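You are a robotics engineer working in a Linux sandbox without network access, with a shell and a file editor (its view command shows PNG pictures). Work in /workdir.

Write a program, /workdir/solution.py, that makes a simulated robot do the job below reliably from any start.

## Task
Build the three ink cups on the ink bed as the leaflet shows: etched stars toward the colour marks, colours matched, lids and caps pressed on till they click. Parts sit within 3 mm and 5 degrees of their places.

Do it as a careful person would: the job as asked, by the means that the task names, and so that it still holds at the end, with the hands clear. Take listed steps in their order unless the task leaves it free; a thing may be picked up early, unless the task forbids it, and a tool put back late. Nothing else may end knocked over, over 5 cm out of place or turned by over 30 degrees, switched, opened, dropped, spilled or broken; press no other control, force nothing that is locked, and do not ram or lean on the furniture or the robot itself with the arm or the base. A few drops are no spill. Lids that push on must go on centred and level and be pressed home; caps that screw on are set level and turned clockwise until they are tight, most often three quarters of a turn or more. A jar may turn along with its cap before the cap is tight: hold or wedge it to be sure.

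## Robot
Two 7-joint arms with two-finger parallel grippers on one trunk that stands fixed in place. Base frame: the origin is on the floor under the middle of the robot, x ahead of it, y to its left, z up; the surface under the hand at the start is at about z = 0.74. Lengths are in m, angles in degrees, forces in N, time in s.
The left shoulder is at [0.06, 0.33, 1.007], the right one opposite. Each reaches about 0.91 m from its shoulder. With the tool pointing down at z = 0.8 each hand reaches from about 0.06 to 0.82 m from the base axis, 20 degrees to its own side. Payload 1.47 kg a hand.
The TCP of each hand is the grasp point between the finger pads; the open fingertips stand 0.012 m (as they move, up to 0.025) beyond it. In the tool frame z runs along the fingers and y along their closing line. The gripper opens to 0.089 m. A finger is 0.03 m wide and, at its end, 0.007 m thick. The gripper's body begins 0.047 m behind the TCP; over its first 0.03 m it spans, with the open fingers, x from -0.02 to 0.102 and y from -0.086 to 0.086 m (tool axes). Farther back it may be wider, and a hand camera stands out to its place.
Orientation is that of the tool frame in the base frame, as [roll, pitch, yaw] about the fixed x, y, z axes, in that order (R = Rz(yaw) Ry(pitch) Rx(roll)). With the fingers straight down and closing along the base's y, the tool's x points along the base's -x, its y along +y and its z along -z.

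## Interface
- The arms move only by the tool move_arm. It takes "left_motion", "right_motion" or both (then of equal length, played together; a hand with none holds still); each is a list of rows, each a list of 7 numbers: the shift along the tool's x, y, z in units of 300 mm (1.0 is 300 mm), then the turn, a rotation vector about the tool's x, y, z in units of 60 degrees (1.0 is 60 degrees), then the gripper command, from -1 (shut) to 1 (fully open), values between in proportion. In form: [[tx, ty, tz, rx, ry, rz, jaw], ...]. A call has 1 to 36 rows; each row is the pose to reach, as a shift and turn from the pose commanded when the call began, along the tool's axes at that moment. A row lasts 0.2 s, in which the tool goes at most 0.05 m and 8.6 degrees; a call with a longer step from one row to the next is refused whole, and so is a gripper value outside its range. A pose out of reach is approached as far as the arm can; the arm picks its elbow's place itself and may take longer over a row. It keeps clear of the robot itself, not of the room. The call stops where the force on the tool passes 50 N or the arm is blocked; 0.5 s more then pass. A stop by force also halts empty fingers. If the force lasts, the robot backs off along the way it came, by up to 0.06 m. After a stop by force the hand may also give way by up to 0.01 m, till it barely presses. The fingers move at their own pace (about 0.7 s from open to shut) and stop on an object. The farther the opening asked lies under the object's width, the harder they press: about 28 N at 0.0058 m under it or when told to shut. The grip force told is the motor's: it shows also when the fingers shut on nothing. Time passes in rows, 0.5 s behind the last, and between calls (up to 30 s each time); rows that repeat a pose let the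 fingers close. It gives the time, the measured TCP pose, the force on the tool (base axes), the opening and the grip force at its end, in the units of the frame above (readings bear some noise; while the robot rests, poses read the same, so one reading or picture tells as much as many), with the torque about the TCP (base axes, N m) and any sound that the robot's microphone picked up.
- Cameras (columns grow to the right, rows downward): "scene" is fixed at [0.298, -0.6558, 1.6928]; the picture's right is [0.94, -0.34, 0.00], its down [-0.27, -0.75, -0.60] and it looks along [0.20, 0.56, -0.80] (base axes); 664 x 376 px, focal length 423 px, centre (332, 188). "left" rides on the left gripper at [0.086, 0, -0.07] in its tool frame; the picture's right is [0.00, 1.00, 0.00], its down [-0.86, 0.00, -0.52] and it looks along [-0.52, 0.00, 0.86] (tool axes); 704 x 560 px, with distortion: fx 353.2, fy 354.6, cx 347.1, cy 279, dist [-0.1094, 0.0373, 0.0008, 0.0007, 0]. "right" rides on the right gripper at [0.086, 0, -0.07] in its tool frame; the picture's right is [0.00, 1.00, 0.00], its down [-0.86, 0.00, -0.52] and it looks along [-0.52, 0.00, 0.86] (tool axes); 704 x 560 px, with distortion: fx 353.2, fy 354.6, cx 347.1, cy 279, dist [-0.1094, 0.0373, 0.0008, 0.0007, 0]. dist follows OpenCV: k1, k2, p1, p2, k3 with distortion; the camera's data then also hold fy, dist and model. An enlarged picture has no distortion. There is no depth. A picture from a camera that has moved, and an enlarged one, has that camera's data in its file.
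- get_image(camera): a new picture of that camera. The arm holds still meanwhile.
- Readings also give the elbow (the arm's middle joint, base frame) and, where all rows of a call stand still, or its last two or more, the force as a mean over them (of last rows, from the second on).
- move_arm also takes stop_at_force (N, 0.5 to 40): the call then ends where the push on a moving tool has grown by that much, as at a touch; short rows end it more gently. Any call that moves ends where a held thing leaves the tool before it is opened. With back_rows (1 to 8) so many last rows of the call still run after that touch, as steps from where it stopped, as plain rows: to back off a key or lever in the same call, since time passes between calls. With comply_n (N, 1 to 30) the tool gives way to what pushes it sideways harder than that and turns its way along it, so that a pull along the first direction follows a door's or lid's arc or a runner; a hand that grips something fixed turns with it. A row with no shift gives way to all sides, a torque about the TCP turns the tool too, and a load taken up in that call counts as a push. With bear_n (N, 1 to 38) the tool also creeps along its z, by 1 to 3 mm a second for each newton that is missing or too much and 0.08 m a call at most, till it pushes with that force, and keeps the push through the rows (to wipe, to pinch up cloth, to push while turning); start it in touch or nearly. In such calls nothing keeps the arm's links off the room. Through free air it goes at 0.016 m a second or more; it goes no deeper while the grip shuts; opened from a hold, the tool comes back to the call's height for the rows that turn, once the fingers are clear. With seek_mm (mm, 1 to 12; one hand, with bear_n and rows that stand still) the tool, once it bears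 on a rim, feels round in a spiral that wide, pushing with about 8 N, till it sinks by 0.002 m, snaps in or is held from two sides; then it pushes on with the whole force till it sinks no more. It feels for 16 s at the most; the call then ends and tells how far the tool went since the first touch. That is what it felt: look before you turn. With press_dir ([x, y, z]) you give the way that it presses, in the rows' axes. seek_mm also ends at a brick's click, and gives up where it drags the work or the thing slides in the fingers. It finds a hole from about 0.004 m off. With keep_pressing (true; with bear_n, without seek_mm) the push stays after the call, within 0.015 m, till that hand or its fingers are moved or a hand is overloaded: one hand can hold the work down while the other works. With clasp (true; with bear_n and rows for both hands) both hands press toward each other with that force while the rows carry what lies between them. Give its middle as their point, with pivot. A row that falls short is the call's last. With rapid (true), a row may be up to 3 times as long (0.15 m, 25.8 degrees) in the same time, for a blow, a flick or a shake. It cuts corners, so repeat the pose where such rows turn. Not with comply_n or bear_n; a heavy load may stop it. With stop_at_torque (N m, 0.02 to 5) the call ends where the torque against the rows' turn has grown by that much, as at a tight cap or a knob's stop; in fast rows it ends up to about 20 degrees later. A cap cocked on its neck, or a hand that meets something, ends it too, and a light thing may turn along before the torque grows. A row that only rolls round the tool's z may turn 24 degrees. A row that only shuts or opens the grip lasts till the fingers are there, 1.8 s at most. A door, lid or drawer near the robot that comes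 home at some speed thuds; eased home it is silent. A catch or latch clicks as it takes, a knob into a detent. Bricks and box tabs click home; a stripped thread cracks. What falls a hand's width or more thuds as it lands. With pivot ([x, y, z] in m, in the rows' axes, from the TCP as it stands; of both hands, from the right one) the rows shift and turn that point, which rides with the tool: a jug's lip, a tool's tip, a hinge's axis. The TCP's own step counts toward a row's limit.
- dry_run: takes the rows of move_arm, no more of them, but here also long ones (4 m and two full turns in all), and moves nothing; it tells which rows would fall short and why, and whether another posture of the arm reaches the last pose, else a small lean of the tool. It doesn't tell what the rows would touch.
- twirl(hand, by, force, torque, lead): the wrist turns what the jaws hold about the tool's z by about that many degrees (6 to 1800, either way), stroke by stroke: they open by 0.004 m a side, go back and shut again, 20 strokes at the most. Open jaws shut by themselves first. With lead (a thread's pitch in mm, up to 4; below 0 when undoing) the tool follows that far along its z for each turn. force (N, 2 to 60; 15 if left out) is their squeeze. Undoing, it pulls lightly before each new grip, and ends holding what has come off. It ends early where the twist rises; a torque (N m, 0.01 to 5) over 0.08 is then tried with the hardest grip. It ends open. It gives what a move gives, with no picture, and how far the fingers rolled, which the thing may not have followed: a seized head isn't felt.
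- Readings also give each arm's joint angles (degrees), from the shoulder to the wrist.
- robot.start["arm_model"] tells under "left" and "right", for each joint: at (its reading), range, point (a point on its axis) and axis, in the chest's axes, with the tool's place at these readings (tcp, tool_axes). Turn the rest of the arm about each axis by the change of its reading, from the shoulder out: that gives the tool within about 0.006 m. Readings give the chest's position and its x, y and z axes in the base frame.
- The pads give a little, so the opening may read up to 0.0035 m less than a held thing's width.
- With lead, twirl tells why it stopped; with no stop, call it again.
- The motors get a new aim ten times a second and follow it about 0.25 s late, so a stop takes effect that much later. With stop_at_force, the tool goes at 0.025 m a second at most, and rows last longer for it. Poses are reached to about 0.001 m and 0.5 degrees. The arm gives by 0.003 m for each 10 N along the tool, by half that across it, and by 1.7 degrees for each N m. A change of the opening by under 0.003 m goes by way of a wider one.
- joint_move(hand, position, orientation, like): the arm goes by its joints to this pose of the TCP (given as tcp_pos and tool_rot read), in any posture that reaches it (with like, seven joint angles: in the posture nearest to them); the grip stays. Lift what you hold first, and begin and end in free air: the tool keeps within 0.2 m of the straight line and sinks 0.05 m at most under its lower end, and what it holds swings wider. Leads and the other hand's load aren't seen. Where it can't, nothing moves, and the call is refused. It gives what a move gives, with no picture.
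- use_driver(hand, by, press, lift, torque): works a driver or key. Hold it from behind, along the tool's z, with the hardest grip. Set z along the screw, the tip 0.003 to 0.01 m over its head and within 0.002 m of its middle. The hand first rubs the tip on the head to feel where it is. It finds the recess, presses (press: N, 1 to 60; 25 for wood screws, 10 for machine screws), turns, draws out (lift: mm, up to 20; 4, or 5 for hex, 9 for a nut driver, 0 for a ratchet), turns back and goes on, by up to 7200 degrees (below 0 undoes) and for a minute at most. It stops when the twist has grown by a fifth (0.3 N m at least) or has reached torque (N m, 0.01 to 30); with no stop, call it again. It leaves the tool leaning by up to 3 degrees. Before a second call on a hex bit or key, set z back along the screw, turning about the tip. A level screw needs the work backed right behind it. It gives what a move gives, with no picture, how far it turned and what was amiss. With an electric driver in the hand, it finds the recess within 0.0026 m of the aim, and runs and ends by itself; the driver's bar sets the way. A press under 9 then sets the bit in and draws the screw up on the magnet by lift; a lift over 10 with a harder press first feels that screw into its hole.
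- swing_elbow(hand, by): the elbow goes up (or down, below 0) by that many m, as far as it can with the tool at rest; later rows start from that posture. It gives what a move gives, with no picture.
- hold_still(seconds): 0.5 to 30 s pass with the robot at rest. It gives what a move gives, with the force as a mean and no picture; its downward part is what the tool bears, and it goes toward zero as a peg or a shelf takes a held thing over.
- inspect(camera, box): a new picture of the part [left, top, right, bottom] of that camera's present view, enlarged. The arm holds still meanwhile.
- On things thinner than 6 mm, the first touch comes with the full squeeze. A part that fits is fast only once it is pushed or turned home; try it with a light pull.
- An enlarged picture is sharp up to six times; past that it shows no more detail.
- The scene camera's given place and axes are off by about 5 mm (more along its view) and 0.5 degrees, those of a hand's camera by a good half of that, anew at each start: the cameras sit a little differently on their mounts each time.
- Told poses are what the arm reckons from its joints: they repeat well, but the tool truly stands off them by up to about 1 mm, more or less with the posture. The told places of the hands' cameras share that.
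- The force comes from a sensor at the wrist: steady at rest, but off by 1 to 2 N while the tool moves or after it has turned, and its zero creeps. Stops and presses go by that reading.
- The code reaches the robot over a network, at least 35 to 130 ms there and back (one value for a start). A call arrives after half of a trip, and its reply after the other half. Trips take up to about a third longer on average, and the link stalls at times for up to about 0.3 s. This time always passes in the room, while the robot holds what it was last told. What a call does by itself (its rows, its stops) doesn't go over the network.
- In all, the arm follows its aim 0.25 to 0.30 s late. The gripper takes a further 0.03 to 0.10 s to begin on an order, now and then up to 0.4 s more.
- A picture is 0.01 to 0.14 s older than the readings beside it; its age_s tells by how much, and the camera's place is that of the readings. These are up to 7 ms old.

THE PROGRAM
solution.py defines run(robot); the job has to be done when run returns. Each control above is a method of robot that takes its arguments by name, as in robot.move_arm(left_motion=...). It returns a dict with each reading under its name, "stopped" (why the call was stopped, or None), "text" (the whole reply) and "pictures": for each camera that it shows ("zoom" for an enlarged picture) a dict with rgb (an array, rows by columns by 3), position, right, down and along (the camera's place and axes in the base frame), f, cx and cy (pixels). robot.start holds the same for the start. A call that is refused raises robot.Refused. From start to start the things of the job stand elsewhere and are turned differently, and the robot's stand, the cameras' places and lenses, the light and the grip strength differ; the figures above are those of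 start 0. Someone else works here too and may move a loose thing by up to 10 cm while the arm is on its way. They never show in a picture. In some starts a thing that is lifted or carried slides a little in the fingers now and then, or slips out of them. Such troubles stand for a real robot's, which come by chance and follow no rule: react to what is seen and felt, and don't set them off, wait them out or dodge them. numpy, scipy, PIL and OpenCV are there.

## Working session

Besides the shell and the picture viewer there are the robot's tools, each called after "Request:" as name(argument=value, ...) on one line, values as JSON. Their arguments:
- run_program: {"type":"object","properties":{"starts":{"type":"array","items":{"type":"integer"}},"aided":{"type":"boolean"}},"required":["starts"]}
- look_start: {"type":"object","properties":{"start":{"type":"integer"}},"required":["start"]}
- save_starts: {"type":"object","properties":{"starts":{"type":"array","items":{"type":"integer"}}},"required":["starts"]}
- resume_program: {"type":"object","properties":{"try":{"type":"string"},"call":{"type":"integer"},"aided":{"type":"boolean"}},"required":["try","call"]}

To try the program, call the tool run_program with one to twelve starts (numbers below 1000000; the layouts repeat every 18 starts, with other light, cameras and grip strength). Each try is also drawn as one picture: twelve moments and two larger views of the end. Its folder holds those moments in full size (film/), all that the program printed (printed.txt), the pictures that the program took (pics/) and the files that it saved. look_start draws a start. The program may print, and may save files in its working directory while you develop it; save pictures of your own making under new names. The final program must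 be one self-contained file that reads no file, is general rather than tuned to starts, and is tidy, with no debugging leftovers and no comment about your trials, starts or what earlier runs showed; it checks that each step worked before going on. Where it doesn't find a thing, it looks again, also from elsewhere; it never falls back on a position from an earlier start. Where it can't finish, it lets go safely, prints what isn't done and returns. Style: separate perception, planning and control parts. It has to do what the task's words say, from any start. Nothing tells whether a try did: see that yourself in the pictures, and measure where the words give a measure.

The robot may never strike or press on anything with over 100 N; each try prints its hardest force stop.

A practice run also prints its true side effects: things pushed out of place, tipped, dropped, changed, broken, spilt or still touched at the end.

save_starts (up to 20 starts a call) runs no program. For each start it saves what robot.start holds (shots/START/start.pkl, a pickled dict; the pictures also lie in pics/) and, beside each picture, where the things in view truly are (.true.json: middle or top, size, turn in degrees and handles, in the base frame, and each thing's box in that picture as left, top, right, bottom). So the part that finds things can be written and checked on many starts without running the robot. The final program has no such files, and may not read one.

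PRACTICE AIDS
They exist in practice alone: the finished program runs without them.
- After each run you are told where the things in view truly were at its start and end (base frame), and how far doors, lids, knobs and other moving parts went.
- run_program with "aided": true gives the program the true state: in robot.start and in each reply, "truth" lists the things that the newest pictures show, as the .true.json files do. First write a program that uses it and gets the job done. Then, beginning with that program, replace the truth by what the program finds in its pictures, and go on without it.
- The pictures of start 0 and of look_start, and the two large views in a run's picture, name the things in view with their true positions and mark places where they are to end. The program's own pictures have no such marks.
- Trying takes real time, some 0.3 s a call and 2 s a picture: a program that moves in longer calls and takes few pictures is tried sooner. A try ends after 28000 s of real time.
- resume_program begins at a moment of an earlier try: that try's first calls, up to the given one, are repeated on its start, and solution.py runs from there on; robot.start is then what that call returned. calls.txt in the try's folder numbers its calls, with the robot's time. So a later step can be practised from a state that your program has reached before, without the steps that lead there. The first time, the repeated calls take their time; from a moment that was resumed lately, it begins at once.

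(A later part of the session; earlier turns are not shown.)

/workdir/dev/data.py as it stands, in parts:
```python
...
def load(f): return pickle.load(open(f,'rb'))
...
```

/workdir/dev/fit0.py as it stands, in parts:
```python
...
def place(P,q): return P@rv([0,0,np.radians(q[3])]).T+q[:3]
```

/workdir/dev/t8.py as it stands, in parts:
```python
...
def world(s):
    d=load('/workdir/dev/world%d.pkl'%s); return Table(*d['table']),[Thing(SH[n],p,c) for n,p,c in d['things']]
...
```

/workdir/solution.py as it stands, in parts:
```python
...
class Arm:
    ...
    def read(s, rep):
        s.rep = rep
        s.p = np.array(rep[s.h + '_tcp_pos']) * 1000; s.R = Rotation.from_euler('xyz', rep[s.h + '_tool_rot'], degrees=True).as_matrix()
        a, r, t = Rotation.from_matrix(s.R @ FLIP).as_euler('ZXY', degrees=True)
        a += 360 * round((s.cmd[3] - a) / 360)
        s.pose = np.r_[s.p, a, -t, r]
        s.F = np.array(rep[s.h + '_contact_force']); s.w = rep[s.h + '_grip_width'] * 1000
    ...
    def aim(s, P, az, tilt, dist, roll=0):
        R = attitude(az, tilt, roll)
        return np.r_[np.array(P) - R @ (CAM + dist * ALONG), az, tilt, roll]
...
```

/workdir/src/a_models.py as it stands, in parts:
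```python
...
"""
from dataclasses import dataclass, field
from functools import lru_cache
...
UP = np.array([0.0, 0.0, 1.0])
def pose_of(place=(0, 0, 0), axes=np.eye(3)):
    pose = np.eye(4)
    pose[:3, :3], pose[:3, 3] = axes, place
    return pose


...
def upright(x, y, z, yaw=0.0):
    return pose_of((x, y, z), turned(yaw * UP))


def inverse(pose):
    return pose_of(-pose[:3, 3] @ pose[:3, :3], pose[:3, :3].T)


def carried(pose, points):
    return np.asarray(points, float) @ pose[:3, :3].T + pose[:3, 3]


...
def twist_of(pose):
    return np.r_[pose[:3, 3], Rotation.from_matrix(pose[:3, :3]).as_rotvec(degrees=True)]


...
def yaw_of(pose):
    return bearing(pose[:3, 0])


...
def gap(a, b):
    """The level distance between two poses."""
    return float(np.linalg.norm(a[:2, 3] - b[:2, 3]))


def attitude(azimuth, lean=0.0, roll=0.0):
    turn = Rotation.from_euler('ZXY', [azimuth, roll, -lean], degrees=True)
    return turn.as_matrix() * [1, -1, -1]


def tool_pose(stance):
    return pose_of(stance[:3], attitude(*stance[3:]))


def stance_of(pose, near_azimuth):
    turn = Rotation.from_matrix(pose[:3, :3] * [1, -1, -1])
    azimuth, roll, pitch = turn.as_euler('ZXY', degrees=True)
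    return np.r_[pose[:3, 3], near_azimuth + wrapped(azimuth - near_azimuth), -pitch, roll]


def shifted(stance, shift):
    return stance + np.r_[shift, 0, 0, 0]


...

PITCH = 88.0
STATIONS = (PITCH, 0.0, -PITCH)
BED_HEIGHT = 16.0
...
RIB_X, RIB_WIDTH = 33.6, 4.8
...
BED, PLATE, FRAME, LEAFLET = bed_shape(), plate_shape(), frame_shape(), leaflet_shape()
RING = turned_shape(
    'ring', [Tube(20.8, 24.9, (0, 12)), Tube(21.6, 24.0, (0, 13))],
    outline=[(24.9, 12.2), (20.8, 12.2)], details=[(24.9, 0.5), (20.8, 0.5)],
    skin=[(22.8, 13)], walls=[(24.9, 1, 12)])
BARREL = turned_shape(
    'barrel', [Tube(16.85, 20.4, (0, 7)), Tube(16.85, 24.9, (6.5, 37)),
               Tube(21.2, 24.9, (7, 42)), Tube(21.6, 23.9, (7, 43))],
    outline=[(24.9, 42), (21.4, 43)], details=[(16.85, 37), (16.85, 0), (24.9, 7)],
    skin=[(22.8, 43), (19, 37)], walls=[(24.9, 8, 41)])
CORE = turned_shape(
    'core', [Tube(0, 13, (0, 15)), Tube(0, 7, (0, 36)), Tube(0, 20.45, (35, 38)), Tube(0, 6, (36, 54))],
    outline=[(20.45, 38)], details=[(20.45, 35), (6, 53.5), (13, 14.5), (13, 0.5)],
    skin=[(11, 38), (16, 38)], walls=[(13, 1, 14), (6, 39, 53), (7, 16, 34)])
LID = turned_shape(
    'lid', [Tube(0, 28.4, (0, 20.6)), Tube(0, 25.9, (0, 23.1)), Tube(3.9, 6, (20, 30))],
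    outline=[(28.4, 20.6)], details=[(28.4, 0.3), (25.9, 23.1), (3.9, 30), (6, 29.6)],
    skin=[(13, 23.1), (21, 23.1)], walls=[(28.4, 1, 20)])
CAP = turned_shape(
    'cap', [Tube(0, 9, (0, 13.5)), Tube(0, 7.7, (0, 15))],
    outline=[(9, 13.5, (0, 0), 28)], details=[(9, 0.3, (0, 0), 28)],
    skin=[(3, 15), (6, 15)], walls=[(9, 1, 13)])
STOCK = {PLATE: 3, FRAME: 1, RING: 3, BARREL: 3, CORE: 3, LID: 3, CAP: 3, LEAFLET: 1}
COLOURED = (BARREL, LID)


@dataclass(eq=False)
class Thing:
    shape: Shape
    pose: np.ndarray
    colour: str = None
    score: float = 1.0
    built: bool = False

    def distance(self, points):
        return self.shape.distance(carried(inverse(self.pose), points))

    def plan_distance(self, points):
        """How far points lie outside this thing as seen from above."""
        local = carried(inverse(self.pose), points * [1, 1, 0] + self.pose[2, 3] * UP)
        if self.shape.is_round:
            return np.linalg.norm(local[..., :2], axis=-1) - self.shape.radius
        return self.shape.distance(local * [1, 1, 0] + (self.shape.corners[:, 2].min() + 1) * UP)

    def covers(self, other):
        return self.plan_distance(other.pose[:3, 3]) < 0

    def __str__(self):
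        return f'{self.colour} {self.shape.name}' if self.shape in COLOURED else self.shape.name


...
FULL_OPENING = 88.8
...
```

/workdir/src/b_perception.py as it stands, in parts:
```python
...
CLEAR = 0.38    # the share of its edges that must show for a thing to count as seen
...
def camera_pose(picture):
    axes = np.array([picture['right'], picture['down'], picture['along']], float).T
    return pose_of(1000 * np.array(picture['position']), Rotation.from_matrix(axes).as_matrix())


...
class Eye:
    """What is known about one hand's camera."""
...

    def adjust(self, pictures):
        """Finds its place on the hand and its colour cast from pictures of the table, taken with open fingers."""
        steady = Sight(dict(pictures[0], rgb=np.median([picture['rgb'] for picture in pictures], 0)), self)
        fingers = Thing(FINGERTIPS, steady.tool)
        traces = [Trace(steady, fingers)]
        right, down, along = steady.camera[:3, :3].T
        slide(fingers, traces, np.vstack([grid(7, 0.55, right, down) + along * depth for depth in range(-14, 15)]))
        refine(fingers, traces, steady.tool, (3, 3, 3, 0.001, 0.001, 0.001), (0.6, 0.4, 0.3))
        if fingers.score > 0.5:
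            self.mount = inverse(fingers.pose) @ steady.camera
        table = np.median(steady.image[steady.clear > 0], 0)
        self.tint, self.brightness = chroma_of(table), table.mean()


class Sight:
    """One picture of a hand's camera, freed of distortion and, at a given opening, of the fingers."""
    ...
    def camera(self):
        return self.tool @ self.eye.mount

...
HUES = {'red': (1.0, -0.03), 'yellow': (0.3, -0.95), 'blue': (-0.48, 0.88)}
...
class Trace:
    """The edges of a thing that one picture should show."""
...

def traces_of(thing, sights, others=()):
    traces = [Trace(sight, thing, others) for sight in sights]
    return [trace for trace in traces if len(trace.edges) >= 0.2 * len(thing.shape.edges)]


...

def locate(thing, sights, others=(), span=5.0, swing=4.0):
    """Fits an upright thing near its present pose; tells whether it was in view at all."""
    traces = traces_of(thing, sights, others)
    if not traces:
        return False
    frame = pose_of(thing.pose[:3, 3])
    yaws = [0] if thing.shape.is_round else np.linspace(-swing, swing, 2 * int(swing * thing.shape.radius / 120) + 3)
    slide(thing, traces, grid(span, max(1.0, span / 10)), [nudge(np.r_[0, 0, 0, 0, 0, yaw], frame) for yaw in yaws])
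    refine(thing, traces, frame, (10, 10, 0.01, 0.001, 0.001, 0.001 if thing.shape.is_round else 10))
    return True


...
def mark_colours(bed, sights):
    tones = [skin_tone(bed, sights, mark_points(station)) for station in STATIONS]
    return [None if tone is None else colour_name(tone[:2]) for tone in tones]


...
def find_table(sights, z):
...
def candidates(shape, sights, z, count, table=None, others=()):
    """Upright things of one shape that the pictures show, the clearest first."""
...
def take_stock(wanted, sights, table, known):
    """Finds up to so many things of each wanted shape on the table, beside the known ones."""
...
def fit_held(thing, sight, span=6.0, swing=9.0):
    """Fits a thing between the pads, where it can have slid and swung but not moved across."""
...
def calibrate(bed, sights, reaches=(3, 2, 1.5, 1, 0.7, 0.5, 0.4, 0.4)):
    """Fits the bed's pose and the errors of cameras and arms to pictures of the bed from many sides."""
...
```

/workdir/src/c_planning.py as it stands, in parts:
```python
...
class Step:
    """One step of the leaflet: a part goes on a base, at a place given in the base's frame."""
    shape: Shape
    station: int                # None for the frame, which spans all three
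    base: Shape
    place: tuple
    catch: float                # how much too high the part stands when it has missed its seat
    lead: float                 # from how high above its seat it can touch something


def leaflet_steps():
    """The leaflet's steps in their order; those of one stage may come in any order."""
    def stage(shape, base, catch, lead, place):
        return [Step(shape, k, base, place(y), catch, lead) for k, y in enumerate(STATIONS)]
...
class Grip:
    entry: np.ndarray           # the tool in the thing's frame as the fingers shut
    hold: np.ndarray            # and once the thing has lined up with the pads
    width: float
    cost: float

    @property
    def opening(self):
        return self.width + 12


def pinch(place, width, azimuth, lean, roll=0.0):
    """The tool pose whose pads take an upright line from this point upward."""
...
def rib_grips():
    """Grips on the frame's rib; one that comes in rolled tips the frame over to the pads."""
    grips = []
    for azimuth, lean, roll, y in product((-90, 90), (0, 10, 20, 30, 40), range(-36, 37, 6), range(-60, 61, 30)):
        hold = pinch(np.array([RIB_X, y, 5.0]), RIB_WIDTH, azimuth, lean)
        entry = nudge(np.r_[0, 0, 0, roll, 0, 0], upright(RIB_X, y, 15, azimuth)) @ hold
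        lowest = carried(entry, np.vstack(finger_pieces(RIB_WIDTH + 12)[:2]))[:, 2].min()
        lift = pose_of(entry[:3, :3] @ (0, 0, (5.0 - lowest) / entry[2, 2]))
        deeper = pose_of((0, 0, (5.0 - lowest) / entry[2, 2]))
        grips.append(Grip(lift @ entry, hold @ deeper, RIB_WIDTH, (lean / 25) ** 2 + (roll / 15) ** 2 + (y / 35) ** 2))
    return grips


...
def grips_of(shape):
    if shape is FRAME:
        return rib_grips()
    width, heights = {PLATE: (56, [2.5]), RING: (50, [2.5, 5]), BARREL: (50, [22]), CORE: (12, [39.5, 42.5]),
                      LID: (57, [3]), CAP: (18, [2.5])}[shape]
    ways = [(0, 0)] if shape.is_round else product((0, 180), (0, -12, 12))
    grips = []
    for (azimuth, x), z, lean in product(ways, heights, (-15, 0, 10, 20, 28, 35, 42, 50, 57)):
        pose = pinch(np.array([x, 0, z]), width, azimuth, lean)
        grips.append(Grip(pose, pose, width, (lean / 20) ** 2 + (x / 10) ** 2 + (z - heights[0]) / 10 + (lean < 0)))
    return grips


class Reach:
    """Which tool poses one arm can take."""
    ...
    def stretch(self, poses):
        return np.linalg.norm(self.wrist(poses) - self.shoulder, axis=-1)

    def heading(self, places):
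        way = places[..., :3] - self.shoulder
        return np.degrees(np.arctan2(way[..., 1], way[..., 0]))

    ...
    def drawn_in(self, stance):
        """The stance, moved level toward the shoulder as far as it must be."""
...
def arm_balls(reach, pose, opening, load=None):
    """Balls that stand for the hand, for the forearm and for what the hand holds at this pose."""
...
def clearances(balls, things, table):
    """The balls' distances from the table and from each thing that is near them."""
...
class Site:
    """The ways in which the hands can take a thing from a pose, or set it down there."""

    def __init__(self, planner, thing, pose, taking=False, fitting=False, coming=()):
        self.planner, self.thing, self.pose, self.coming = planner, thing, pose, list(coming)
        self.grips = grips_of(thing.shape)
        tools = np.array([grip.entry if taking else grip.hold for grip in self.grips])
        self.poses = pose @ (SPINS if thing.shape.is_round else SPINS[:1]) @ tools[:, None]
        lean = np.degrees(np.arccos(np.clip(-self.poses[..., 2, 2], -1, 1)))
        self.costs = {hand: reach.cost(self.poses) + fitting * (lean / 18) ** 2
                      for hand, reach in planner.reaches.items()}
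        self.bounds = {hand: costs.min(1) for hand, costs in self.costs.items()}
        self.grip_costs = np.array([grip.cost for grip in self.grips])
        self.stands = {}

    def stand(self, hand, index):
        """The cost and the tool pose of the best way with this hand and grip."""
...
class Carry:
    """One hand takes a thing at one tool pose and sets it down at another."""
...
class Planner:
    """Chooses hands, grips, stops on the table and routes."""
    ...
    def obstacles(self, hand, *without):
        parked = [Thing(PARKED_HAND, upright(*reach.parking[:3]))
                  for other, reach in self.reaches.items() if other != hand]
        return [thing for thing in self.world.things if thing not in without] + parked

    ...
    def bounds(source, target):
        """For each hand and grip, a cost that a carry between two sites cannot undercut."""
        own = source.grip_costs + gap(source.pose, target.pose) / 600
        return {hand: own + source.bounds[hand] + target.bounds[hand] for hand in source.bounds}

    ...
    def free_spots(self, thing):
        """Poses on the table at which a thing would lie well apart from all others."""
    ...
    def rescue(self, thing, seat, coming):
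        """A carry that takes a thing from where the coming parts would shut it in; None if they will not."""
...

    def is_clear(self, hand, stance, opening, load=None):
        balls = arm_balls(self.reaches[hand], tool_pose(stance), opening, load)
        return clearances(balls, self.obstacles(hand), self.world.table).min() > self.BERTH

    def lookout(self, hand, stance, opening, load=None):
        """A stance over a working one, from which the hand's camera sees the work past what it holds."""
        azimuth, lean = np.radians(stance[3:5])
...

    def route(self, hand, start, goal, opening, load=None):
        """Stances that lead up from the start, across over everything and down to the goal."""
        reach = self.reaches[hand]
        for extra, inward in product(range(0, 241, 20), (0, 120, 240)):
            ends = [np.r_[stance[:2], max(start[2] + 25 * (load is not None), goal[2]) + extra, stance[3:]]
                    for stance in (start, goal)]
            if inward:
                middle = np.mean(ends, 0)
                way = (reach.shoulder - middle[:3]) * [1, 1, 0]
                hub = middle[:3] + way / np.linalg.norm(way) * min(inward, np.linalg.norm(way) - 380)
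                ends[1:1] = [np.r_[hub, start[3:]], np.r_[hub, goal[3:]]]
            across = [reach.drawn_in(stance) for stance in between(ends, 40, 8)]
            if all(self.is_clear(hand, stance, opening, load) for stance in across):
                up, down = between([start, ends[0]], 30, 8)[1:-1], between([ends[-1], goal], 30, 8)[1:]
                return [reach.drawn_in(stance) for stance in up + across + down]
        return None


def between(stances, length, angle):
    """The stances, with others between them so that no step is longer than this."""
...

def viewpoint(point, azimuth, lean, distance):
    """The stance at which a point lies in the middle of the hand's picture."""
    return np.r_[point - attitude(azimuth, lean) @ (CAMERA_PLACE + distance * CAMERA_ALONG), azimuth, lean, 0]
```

```bash
cd /workdir; python3 - <<'EOF'
p='src/c_planning.py'; s=open(p).read()
s=s.replace("max(start[2] + 25 * (load is not None), goal[2]) + extra","max(start[2], goal[2]) + extra")
s=s.replace('''            ends = [np.r_[stance[:2], max(start[2], goal[2]) + extra, stance[3:]]
                    for stance in (start, goal)]''','''            ends = [np.r_[stance[:2], max(start[2], goal[2]) + extra, stance[3:]] for stance in (start, goal)]''')
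s=s.replace('''    def __init__(self, planner, thing, pose, taking=False, fitting=False, coming=()):
        self.planner, self.thing, self.pose, self.coming = planner, thing, pose, list(coming)
        self.grips = grips_of(thing.shape)
''','''    def __init__(self, planner, thing, pose, taking=False, fitting=False, coming=(), grips=None):
        self.planner, self.thing, self.pose, self.coming = planner, thing, pose, list(coming)
        self.grips = grips or grips_of(thing.shape)
''')
s=s.replace('''    def is_clear(self, hand''','''    def way_out(self, hand, thing, grip, place):
        """A carry by which a hand sets what it holds down on the table, as near to a place as may be."""
        sites = [Site(self, thing, spot, grips=[grip]) for spot in self.free_spots(thing)]
        for site in sorted(sites, key=lambda site: site.bounds[hand][0] + gap(site.pose, place) / 150)[:60]:
            cost, pose = site.stand(hand, 0)
            if pose is not None:
                return Carry(cost, thing, hand, grip, None, pose, site.pose)
        return None

    def can_stand(self, hand, stance, opening, thing):
        pose, reach = tool_pose(stance), self.reaches[hand]
        gaps = clearances(arm_balls(reach, pose, opening), self.obstacles(hand, thing), self.world.table)
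        return gaps.min() > -0.8 and reach.stretch(pose) < reach.LONGEST + 4

    def is_clear(self, hand''')
s=s.replace('''def viewpoint(''','''def stance_to_hold(load, pose, like):
    """The stance at which a held thing has a pose; a round one may be turned so as to keep the azimuth."""
    stance = stance_of(pose @ inverse(load.pose), like[3])
    if load.shape.is_round:
        stance = stance_of(pose @ upright(0, 0, 0, like[3] - stance[3]) @ inverse(load.pose), like[3])
    return stance


def viewpoint(''')
s=s.replace('''    lead: float                 # from how high above its seat it can touch something
''','''    lead: float                 # from how high above its seat it can touch something

    def __str__(self):
        where = '' if self.station is None else f' of the {("left", "middle", "right")[self.station]} cup'
        return f'the {self.shape.name}{where}'
''')
open(p,'w').write(s)
p='src/a_models.py'; s=open(p).read()
s=s.replace("COLOURED = (BARREL, LID)\n","COLOURED = (BARREL, LID)\nCLICKING = (LID, CAP)\n")
s=s.replace("from dataclasses import dataclass, field","from dataclasses import dataclass, replace")
open(p,'w').write(s)
p='src/b_perception.py'; s=open(p).read()
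s+='''

def find_bed(sights):
    """The bed, tried at table heights ever farther from the usual one."""
    for z in TABLE_HEIGHT + BED_HEIGHT + np.array([0, 8, -8, 16, -16, 24, -24, 32, -32]):
        for bed in candidates(BED, sights, z, 3)[:1]:
            if bed.score > CLEAR:
                return replace(bed, built=True)
    return None


class World:
    """What is known of the table and of the things on it."""

    def __init__(self, bed, sights):
        self.bed, self.table = bed, find_table(sights, bed.pose[2, 3] - BED_HEIGHT)
        self.marks = mark_colours(bed, sights)
        self.things = [bed]
        self.seated = {(BED, None): bed}        # by shape and station
        self.restock(sights)

    def base_of(self, step):
        return self.seated[step.base, step.station if step.base.is_round else None]

    def loose(self, shape, colour=None):
        return [thing for thing in self.things if thing.shape is shape and not thing.built and thing.colour == colour]

    def wanting(self):
        """How many things of each shape are not where they were last seen, or were never seen."""
        counts = {shape: count - sum(thing.shape is shape and not thing.lost for thing in self.things)
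                  for shape, count in STOCK.items()}
        return {shape: count for shape, count in counts.items() if count > 0}

    def restock(self, sights):
        """Searches pictures for the things that are wanting."""
        present = [thing for thing in self.things if not thing.lost]
        for found in take_stock(self.wanting(), sights, self.table, present):
            lost = [thing for thing in self.loose(found.shape, found.colour) if thing.lost]
            if lost:
                thing = min(lost, key=lambda option: gap(option.pose, found.pose))
                thing.pose, thing.lost = found.pose, False
            else:
                self.things.append(found)

    def sighting(self, thing, sights, span=4.0, swing=3.0, load=None, share=0.2):
        """A thing as the pictures show it near its place, with a low score if they do not; None out of view."""
        seen = replace(thing)
        others = [other for other in self.things + [load] if other not in (thing, None) and not other.lost]
        return seen if locate(seen, sights, others, span, swing, share) else None

    def review(self, sights):
        """Notes which loose parts in view are gone from their places, and searches for them."""
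        gone = False
        for thing in self.things:
            if not thing.built and thing.shape is not LEAFLET and not thing.lost:
                seen = self.sighting(thing, sights, share=0.5)
                thing.lost = seen is not None and seen.score < CLEAR
                gone |= thing.lost
        if gone:
            self.restock(sights)
'''
s=s.replace('''def traces_of(thing, sights, others=()):
    traces = [Trace(sight, thing, others) for sight in sights]
    return [trace for trace in traces if len(trace.edges) >= 0.2 * len(thing.shape.edges)]''','''def traces_of(thing, sights, others=(), share=0.2):
    """The thing's traces in those pictures that should show such a share of its edges."""
    traces = [Trace(sight, thing, others) for sight in sights]
    return [trace for trace in traces if len(trace.edges) >= share * len(thing.shape.edges)]''')
s=s.replace('''span=5.0, swing=4.0):
    """Fits an upright thing near its present pose; tells whether it was in view at all."""
    traces = traces_of(thing, sights, others)''','''span=5.0, swing=4.0, share=0.2):
    """Fits an upright thing near its present pose; tells whether it was in view at all."""
    traces = traces_of(thing, sights, others, share)''')
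open(p,'w').write(s)
p='src/a_models.py'; s=open(p).read()
s=s.replace("    built: bool = False\n","    built: bool = False\n    lost: bool = False\n").replace("PITCH = 88.0\n","TABLE_HEIGHT = 740.0\nPITCH = 88.0\n")
open(p,'w').write(s)
EOF
cat > src/d_control.py <<'EOF'


# ============================================================================
# Control
# ============================================================================

class Trouble(Exception):
    """Something went wrong that another try may mend."""


class Stuck(Exception):
    """The job cannot be finished."""


class Arm:
    """One arm with its hand and camera. It takes true stances and speaks to the robot in told ones."""

    def __init__(self, robot, hand):
        start = robot.start
        self.robot, self.hand = robot, hand
        shoulder = start['chest position'] + np.dot(start['arm_model'][hand]['point'][0], start['chest axes'])
        self.reach = Reach(1000 * shoulder)
        wrist_turn = start[f'{hand}_joint angles'][6] * (1 if hand == 'left' else -1)
        self.aim = np.r_[0, 0, 0, self.reach.heading(1000 * np.array(start[f'{hand}_tcp_pos'])) + wrist_turn, 0, 0]
        self.note(start)
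        self.aim = self.told            # the told stance that the robot was last sent to
        self.opening = FULL_OPENING     # what the fingers were last told
        self.load = None                # what they hold, with its pose in the tool's frame
        self.clicked = False
        self.eye = Eye(inverse(tool_pose(self.told)) @ camera_pose(start['pictures'][hand]))

    def note(self, reply):
        axes = Rotation.from_euler('xyz', reply[f'{self.hand}_tool_rot'], degrees=True).as_matrix()
        self.told = stance_of(pose_of(1000 * np.array(reply[f'{self.hand}_tcp_pos']), axes), self.aim[3])
        self.width = 1000 * reply[f'{self.hand}_grip_width']

    def error(self, stance):
        return self.eye.offset + attitude(*stance[3:]) @ self.eye.shift

    @property
    def stance(self):
        return shifted(self.told, self.error(self.told))

    @property
    def pose(self):
        return tool_pose(self.stance)

    def send(self, path, **options):
        """One call through told stances; tells whether it was stopped."""
        start = inverse(tool_pose(self.aim))
        jaw = float(np.clip(2 * self.opening / FULL_OPENING - 1, -1, 1))
        rows = [[*(twist_of(start @ tool_pose(stance)) / np.repeat((300, 60), 3)).tolist(), jaw] for stance in path]
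        reply = self.robot.move_arm(**{f'{self.hand}_motion': rows}, **options)
        self.aim = path[-1]
        self.note(reply)
        self.clicked |= any(sound in str(reply.get('heard')) for sound in ('snap', 'click'))
        if reply['stopped'] or 'bear_n' in options:
            self.aim = self.told
        if self.load is not None and self.width < 0.6 * self.load.shape.grip_width:
            self.load = None
            raise Trouble('the part slipped out of the fingers')
        return bool(reply['stopped'])

    def move(self, stances):
        """Goes through the stances in free air and comes to rest."""
        path = between([self.aim] + [shifted(stance, -self.error(stance)) for stance in stances], 48, 8.4)[1:]
        path.append(path[-1] if path else self.aim)
        for first in range(0, len(path), 36):
            if self.send(path[first:first + 36]):
                raise Trouble('the hand was stopped on its way')
        miss = self.told - self.aim
        if np.abs(miss).max() > 4:
            self.aim = self.told
            raise Trouble('the hand fell short of its goal')
        self.aim = self.aim + miss * np.repeat((0.5, 0.3), 3)

    def feel(self, stance, force=4.0):
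        """Goes slowly to a stance, or till it touches something; tells whether it did."""
        start, goal = self.aim, shifted(stance, -self.error(stance))
        touched = self.send(between([start, goal], 5, 2)[1:], stop_at_force=force)
        if touched:
            way = (goal - start)[:3]
            self.aim = start + (goal - start) * ((self.told - start)[:3] @ way) / (way @ way)
        return touched

    def bear(self, force, seek=None):
        """Presses down; with seek it feels round, so many mm wide, for a place to sink into."""
        options = {'seek_mm': seek} if seek else {}
        self.send([self.aim] * (3 if seek else 6), bear_n=force,
                  press_dir=(-UP @ attitude(*self.aim[3:])).tolist(), **options)

    def grip(self, opening):
        self.opening = opening
        self.send([self.aim])

    def release(self, opening):
        self.load = None
        self.grip(opening)

    def picture(self):
        return self.robot.get_image(camera=self.hand)['pictures'][self.hand]

    def look(self):
        return Sight(self.picture(), self.eye, self.width)


class Builder:
    """Does the job step by step and checks each step."""
    ROUND = ((420, 420), (420, 130), (600, 130), (780, 130), (780, 420), (600, 420))
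    TRIES = 8

    def __init__(self, robot):
        self.arms = {hand: Arm(robot, hand) for hand in ('left', 'right')}
        self.stages = leaflet_steps()
        self.world = self.planner = None
        self.working = None     # the arm that is not parked

    # Moving about

    def travel(self, arm, stance, opening=None):
        """Takes an arm to a stance by a clear route, with the other one parked."""
        if self.working not in (None, arm):
            self.park()
        self.working = arm
        widest = arm.width if arm.load else max(arm.width, opening or 0)
        if opening is not None and arm.load is None and not self.planner.is_clear(arm.hand, arm.stance, widest):
            self.travel(arm, self.planner.lookout(arm.hand, arm.stance, arm.width))
        route = self.planner.route(arm.hand, arm.stance, stance, widest, arm.load)
        if route is None:
            raise Trouble('there is no clear route')
        arm.opening = arm.opening if opening is None else opening
        arm.move(route)

    def park(self):
        if self.working is not None:
            self.travel(self.working, self.working.reach.parking)
        self.working = None

    def nearest_arm(self, place):
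        return min(self.arms.values(), key=lambda arm: np.linalg.norm(arm.reach.shoulder - place))

    def view(self, place, distance=300, turn=0.0, lean=25.0):
        """A picture of a place, taken by the nearer hand."""
        arm = self.nearest_arm(place)
        stance = arm.reach.drawn_in(viewpoint(place, arm.reach.heading(place) + turn, lean, distance))
        while not self.planner.is_clear(arm.hand, stance, FULL_OPENING) and stance[2] < place[2] + 350:
            stance = arm.reach.drawn_in(shifted(stance, 20 * UP))
        self.travel(arm, stance, FULL_OPENING)
        return arm.look()

    # Finding things

    @staticmethod
    def tour(arm, stances):
        """Pictures from high stances, for as long as nothing is known of the table."""
        pictures = []
        for stance in stances:
            arm.move([arm.reach.drawn_in(stance) for stance in between([arm.stance, stance], 48, 8.4)])
            pictures.append(arm.picture())
        arm.move([arm.reach.drawn_in(stance) for stance in between([arm.stance, arm.reach.parking], 48, 8.4)])
        return pictures

    def survey(self):
        """Looks the table over, calibrates the cameras on the bed and takes stock."""
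        def overhead(x, y):
            return viewpoint(np.array([x, y, TABLE_HEIGHT]), 0, 31, 320)

        for arm in self.arms.values():
            self.tour(arm, [])
        sights = []
        for arm, side in zip(self.arms.values(), (1, -1)):
            pictures = self.tour(arm, [overhead(x, side * y) for x, y in self.ROUND])
            arm.eye.adjust(pictures)
            sights += [Sight(picture, arm.eye, FULL_OPENING) for picture in pictures]
        bed = find_bed(sights)
        if bed is None:
            for arm in self.arms.values():
                stances = [viewpoint(np.array([x, 0, TABLE_HEIGHT]), 0, 25, 400) for x in (500, 700)]
                sights += [Sight(picture, arm.eye, FULL_OPENING) for picture in self.tour(arm, stances)]
            bed = find_bed(sights)
        if bed is None:
            raise Stuck('the ink bed was not found')
        angled = []
        for arm, side in zip(self.arms.values(), (1, -1)):
            end, wing = carried(bed.pose, (0, side * 50, 0)), bed.pose[1, 3] + side * 450
            stances = [overhead(x, wing) for x in (450, 720) if side * wing > 500]
            stances += [viewpoint(end, side * azimuth, lean, 240) for azimuth, lean in ((60, 8), (-20, 8), (-100, 15))]
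            views = [Sight(picture, arm.eye, FULL_OPENING) for picture in self.tour(arm, stances)]
            sights, angled = sights + views[:-3], angled + views[-3:]
        calibrate(bed, sights + angled)
        self.world = World(bed, sights)
        self.planner = Planner({hand: arm.reach for hand, arm in self.arms.items()}, self.world)
        if self.world.wanting() or set(self.world.marks) != set(HUES):
            self.search_everywhere()

    def search_everywhere(self):
        """Looks the whole table over again, from other places than at first."""
        middle, z = self.world.bed.pose[1, 3], self.world.table.z
        sights = []
        for side in (1, -1):
            for x, y in ((450, 500), (650, 500), (850, 400), (850, 130), (650, 170), (450, 170)):
                sights.append(self.view(np.array([x, middle + side * y, z]), 340))
        self.world.review(sights)
        self.world.restock(sights)
        self.world.marks = [new or old for new, old in zip(mark_colours(self.world.bed, sights), self.world.marks)]

    def search_near(self, thing):
        """Searches round the place where a thing was lost."""
        sights = []
        for turn in (0, 70, -70):
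            if thing.lost:
                sights.append(self.view(np.r_[thing.pose[:2, 3], self.world.table.z], turn=turn))
                self.world.review(sights)
                self.world.restock(sights)

    def parts_for(self, step):
        """The loose parts that would do for a step, searched for if there are none."""
        colour = self.world.marks[step.station] if step.shape in COLOURED else None
        for thing in self.world.loose(step.shape, colour):
            self.search_near(thing)
        if all(thing.lost for thing in self.world.loose(step.shape, colour)):
            self.search_everywhere()
        parts = [thing for thing in self.world.loose(step.shape, colour) if not thing.lost]
        if not parts:
            raise Stuck(f'no part was found for {step}')
        return parts

    # Handling parts

    def take(self, carry):
        """Picks a thing up; gives the arm that holds it."""
        arm, thing, grip = self.arms[carry.hand], carry.thing, carry.grip
        pick = arm.reach.stance(carry.pick)
        self.travel(arm, self.planner.lookout(arm.hand, pick, grip.opening), grip.opening)
        sight, planned = arm.look(), thing.pose
        self.world.review([sight])
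        seen = self.world.sighting(thing, [sight])
        if seen is None or seen.score < CLEAR:
            thing.lost = True
            raise Trouble(f'the {thing} is not where it was')
        thing.pose, thing.lost = seen.pose, False
        pick = stance_of(thing.pose @ inverse(planned) @ carry.pick, pick[3])
        if gap(thing.pose, planned) > 6 or not self.planner.can_stand(arm.hand, pick, grip.opening, thing):
            raise Trouble(f'things have moved round the {thing}')
        self.travel(arm, shifted(pick, (thing.shape.height - grip.height + 12) * UP))
        arm.feel(pick, force=5.0)
        if arm.stance[2] - pick[2] > 2.5:
            self.planner.failed.append((arm.hand, carry.pick))
            raise Trouble(f'the fingers met something over the {thing}')
        arm.grip(0.0)
        if abs(arm.width - grip.width) > (12 if thing.shape is FRAME else 4):
            self.planner.failed.append((arm.hand, carry.pick))
            arm.release(grip.opening)
            raise Trouble(f'the fingers did not shut on the {thing}')
        slid = (inverse(arm.pose) @ tool_pose(pick))[:3, 3] * [1, 0, 1]
        arm.load = replace(thing, pose=pose_of(slid) @ inverse(grip.hold))
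        thing.lost = True
        self.world.things.remove(thing)
        return arm

    def look_with_load(self, arm, put):
        """Carries the load over the place where it is to go and measures how it is held; gives the picture."""
        self.travel(arm, self.planner.lookout(arm.hand, put, arm.width, arm.load))
        sight = arm.look()
        for span, swing in ((6, 9), (16, 45)):
            held = replace(arm.load, pose=sight.tool @ arm.load.pose)
            if fit_held(held, sight, span, swing):
                arm.load.pose = inverse(sight.tool) @ held.pose
                break
        return sight

    def set_down(self, arm, carry):
        """Sets the load down on the table."""
        thing, put = carry.thing, arm.reach.stance(carry.put)
        self.look_with_load(arm, put)
        put = stance_to_hold(arm.load, carry.rest, put)
        self.travel(arm, shifted(put, 14 * UP))
        arm.feel(shifted(put, -4 * UP))
        lying = arm.pose @ arm.load.pose
        thing.pose, thing.lost = upright(*lying[:2, 3], self.world.table.z, yaw_of(lying)), False
        self.world.things.append(thing)
        arm.release(carry.grip.opening)

    def insert(self, arm, step, put):
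        """Lowers the load into its seat and presses it home; tells whether it got there."""
        def height():
            return arm.stance[2] - put[2]

        self.travel(arm, shifted(put, (step.lead + 7) * UP))
        arm.clicked = False
        arm.feel(shifted(put, -3 * UP))
        if height() > step.catch + 3:
            return False
        if step.shape not in CLICKING:
            if height() > 1.4:
                arm.bear(8, seek=4)
            return height() < min(0.5 * step.catch + 0.6, 3)
        if not arm.clicked:
            arm.bear(12 if step.shape is LID else 6, seek=4)
        for force in (12, 18, 25)[:3 if step.shape is LID else 2]:
            if not arm.clicked and height() < step.catch - 1.5:
                arm.bear(force)
        return arm.clicked

    def fit(self, arm, step, carry):
        """Fits the load into its seat, lets go and checks that it stays there."""
        thing, base, put = carry.thing, self.world.base_of(step), arm.reach.stance(carry.put)
        for _ in range(4):
            sight = self.look_with_load(arm, put)
            seen = self.world.sighting(base, [sight], 3.0, 0.5, replace(arm.load, pose=sight.tool @ arm.load.pose))
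            if seen is None or seen.score < CLEAR:
                raise Trouble(f'the {base} was not seen in its place')
            seat = seen.pose @ upright(*step.place)
            put = stance_to_hold(arm.load, seat, put)
            if not self.planner.can_stand(arm.hand, put, carry.grip.opening, thing):
                raise Trouble(f'the {thing} sits badly in the fingers')
            if self.insert(arm, step, put):
                break
        else:
            self.planner.failed.append((arm.hand, carry.put))
            raise Trouble(f'the {thing} did not go home')
        thing.pose, thing.lost, thing.built = seat, False, True
        self.world.things.append(thing)
        arm.release(carry.grip.opening)
        self.travel(arm, self.planner.lookout(arm.hand, arm.stance, carry.grip.opening))
        seen = self.world.sighting(thing, [arm.look()], 3.0, 1.0)
        if seen is None or seen.score < CLEAR or gap(seen.pose, seat) > 3:
            thing.lost, thing.built = True, False
            raise Trouble(f'the {thing} did not stay in its seat')
        thing.pose = seen.pose
        self.world.seated[step.shape, step.station] = thing

    def recover(self, carry):
        """After trouble: sets down what a hand still holds, and notes where a dropped thing may be."""
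        arm = self.working
        if arm is not None and arm.load is not None:
            hold = inverse(arm.load.pose)
            way = self.planner.way_out(arm.hand, carry.thing, replace(carry.grip, hold=hold), arm.pose)
            if way is None:
                raise Stuck(f'there is no room to set the {carry.thing} down')
            self.set_down(arm, way)
        if carry is not None and carry.thing not in self.world.things:
            carry.thing.pose = upright(*arm.stance[:2], self.world.table.z)
            self.world.things.append(carry.thing)

    def persist(self, what, plan, finish):
        """Makes the carries that plan() gives till finish() has dealt with one, or plan() has no more."""
        carry, troubled = None, False
        for _ in range(self.TRIES):
            try:
                if troubled:
                    self.recover(carry)
                carry, troubled = plan(), False
                if carry is None:
                    return
                if finish(self.take(carry), carry):
                    return
            except Trouble as trouble:
                print(f'{what}: {trouble}')
                troubled = True
        self.recover(carry)
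        raise Stuck(f'{what} failed too often')

    def do(self, step):
        def plan():
            carry = self.planner.plan(self.parts_for(step), self.world.base_of(step).pose @ upright(*step.place))
            if carry is None:
                raise Stuck(f'no hand can bring {step}')
            return carry

        def finish(arm, carry):
            if carry.rest is None:
                self.fit(arm, step, carry)
            else:
                self.set_down(arm, carry)
            return carry.rest is None

        self.persist(step, plan, finish)

    def make_way(self, stages):
        """Moves loose parts out of the nooks that the stages to come would make."""
        seats = {key: thing.pose for key, thing in self.world.seated.items()}
        coming = []
        for step in (step for stage in stages for step in stage):
            seats[step.shape, step.station] = seats[step.base_key] @ upright(*step.place)
            coming.append(Thing(step.shape, seats[step.shape, step.station]))
        for thing in [thing for thing in self.world.things if (thing.shape, 1) in seats and not thing.built]:
            def plan():
                self.search_near(thing)
                return None if thing.lost else self.planner.rescue(thing, seats[thing.shape, 1], coming)

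            if thing.shape is not stages[0][0].shape:
                self.persist(f'moving the {thing} aside', plan, lambda arm, carry: self.set_down(arm, carry) or True)

    def build(self):
        self.survey()
        for index, stage in enumerate(self.stages):
            if index > 0:
                self.make_way(self.stages[index:])
            parts = [thing.pose[1, 3] for thing in self.world.things if thing.shape is stage[0].shape]
            from_left = sum(parts) > len(parts) * self.world.bed.pose[1, 3]
            for step in stage[::-1] if from_left else stage:
                self.do(step)

    def undone(self):
        seated = self.world.seated if self.world else {}
        return [str(step) for stage in self.stages for step in stage if (step.shape, step.station) not in seated]


def run(robot):
    builder = Builder(robot)
    try:
        builder.build()
    except (Stuck, Trouble, robot.Refused) as reason:
        print(f'Stopped: {reason}.')
    try:
        builder.park()
    except (Trouble, robot.Refused) as reason:
        print(f'A hand was not parked: {reason}.')
    undone = builder.undone()
    print('Not done: ' + ', '.join(undone) + '.' if undone else 'All three ink cups are built.')
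EOF
python3 - <<'EOF'
p='/workdir/src/c_planning.py'; s=open(p).read()
s=s.replace('''    def __str__(self):
        where''','''    @property
    def base_key(self):
        return self.base, self.station if self.base.is_round else None

    def __str__(self):
        where''')
s=s.replace('''    width: float
    cost: float

    @property''','''    width: float
    height: float               # of the fingertips over the thing's foot
    cost: float

    @property''')
s=s.replace("Grip(lift @ entry, hold @ deeper, RIB_WIDTH, (lean","Grip(lift @ entry, hold @ deeper, RIB_WIDTH, 5.0, (lean")
s=s.replace("Grip(pose, pose, width, (lean","Grip(pose, pose, width, z, (lean")
s=s.replace('''    width, heights = {PLATE: (56, [2.5]), RING: (50, [2.5, 5]), BARREL: (50, [22]), CORE: (12, [39.5, 42.5]),
                      LID: (57, [3]), CAP: (18, [2.5])}[shape]
''','''    width = GRIP_WIDTHS[shape]
    heights = {PLATE: [2.5], RING: [2.5, 5], BARREL: [22], CORE: [39.5, 42.5], LID: [3], CAP: [2.5]}[shape]
''')
open(p,'w').write(s)
p='/workdir/src/a_models.py'; s=open(p).read()
s=s.replace("CLICKING = (LID, CAP)\n","CLICKING = (LID, CAP)\nGRIP_WIDTHS = {PLATE: 56, FRAME: RIB_WIDTH, RING: 50, BARREL: 50, CORE: 12, LID: 57, CAP: 18}\n")
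open(p,'w').write(s)
p='/workdir/src/d_control.py'; s=open(p).read()
s=s.replace("self.load.shape.grip_width","GRIP_WIDTHS[self.load.shape]")
open(p,'w').write(s)
p='/workdir/src/b_perception.py'; s=open(p).read()
s=s.replace("self.seated[step.base, step.station if step.base.is_round else None]","self.seated[step.base_key]")
open(p,'w').write(s)
EOF
cat > dev/hooks.py <<'EOF'


# ---- practice hooks ----
import pickle, time, traceback, builtins
np.set_printoptions(suppress=True, linewidth=220, precision=1)
_LOG = open('log.txt', 'w', buffering=1); _S = {'clock': 0.0, 'n': 0, 'pic': 0, 't0': time.time(), 'truth': None}
def _log(*a): builtins.print('%6.1f %4.0fs c%d' % (_S['clock'], time.time() - _S['t0'], _S['n']), *a, file=_LOG)
def print(*a): _log('PRINT', *a); builtins.print('[%.0f c%d]' % (_S['clock'], _S['n']), *a)
class _Robot:
    def __init__(s, r): s.r = r; s.start = r.start; s.Refused = r.Refused
    def __getattr__(s, name):
        f = getattr(s.r, name)
        def call(**k):
            rep = f(**k); _S['n'] += 1; _S['rep'] = rep; _S['clock'] = rep.get('clock', _S['clock']); return rep
        return call
def _wrap(cls, name, before=None, after=None):
    f = getattr(cls, name) if cls else globals()[name]
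    def g(*a, **k):
        c = before(*a, **k) if before else None
        r = f(*a, **k)
        if after: after(r, c, *a, **k)
        return r
    if cls: setattr(cls, name, g)
    else: globals()[name] = g
_send = Arm.send
def _send2(arm, path, **o):
    t = _S['clock']
    try: return _send(arm, path, **o)
    finally:
        rep = _S['rep']; h = arm.hand
        extra = [l[:230] for l in rep['text'].split('\n') if not l.startswith(('left_', 'right_', 'chest', 'clock', 'truth')) and 'as much as was asked' not in l and 'joints allow' not in l]
        _log('   ', h[0], len(path), {k: v for k, v in o.items() if k != 'press_dir'} or '', arm.stance, 'dev', (arm.told - path[-1])[:3], 'w%.1f' % arm.width, 'F', np.array(rep[h + '_contact_force']), 'q', np.round(rep[h + '_joint angles']).astype(int), 'dt%.1f' % (_S['clock'] - t), 'STOP' if rep['stopped'] else '', extra or '')
Arm.send = _send2
def _pic(r, c, arm):
    _S['pic'] += 1; B = _S['builder']; w = B.world
    d = dict(r, hand=arm.hand, width=arm.width, eye=dict(arm.eye.__dict__), load=arm.load and (arm.load.shape.name, arm.load.pose), truth=_S['rep'].get('truth'), call=_S['n'],
             things=w and [(t.shape.name, t.pose, t.colour, t.built, t.lost) for t in w.things], table=w and (w.table.z, w.table.outline))
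    d['rgb'] = cv2.imencode('.png', r['rgb'])[1]
    pickle.dump(d, open('p%03d.pkl' % _S['pic'], 'wb')); _log('    picture', _S['pic'])
_wrap(Arm, 'picture', after=_pic)
def _tw(p): return twist_of(p)
_wrap(Builder, 'do', before=lambda b, st: _log('STEP', st))
_wrap(Builder, 'take', before=lambda b, c: _log('  take', c.thing, c.thing.pose[:3, 3], c.hand, 'cost %.1f' % c.cost, 'pick', b.arms[c.hand].reach.stance(c.pick), 'put', b.arms[c.hand].reach.stance(c.put), 'REST' if c.rest is not None else ''))
_wrap(Builder, 'insert', before=lambda b, arm, st, put: (_log('  insert', put), _S['clock'])[1], after=lambda r, c, b, arm, st, put: _log('  INSERTED', st.shape.name, r, 'off', arm.stance - put, 'lean %.0f' % put[4], 'dt %.1f' % (_S['clock'] - c)))
_wrap(Builder, 'survey', after=lambda r, c, b: [_log('bed', _tw(b.world.bed.pose), b.world.marks, [(str(t), t.pose[:2, 3].round().tolist(), round(float(t.score), 2)) for t in b.world.things])] + [_log(a.hand, 'mount', _tw(a.eye.mount @ inverse(a.eye.told_mount)), 'shift', a.eye.shift, 'offset', a.eye.offset) for a in b.arms.values()])
_wrap(None, 'fit_held', before=lambda t, s, *a: t.pose, after=lambda r, c, t, s, *a: _log('  held', t, r, '%.2f' % t.score, _tw(inverse(s.tool @ pose_of((0, 0, 15))) @ t.pose @ inverse(c) @ s.tool @ pose_of((0, 0, 15)))))
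def _sg(r, c, w, t, *a, **k):
    if 'share' not in k or r and r.score < CLEAR + 0.05: _log('  seen' if 'share' not in k else '  review', t, t.pose[:3, 3], r and '%.2f' % r.score, r and _tw(inverse(t.pose) @ r.pose)[5].round(1), r and (r.pose - t.pose)[:2, 3])
_wrap(World, 'sighting', after=_sg)
_wrap(None, 'take_stock', after=lambda r, c, wanted, *a: _log('  stock', {k.name: v for k, v in wanted.items()}, [(str(t), t.pose[:2, 3].round().tolist(), round(float(t.score), 2)) for t in r if len(r) < 8]))
_wrap(Builder, '__init__', before=lambda b, r: _S.update(builder=b))
_run = run
def run(robot):
    try: _run(_Robot(robot))
    except Exception: _log(traceback.format_exc()); raise
    _log('END')
EOF
cat > dev/build.sh <<'EOF'
#!/bin/bash
cd /workdir; cat src/[a-y]_*.py > solution.py
for f in "$@"; do cat dev/$f.py >> solution.py; done
python3 -c "import ast;ast.parse(open('solution.py').read())" && python3 -m pyflakes solution.py 2>/dev/null | head; wc -l solution.py
EOF
chmod +x dev/build.sh; dev/build.sh hooks
```

```text
1707 solution.py
```

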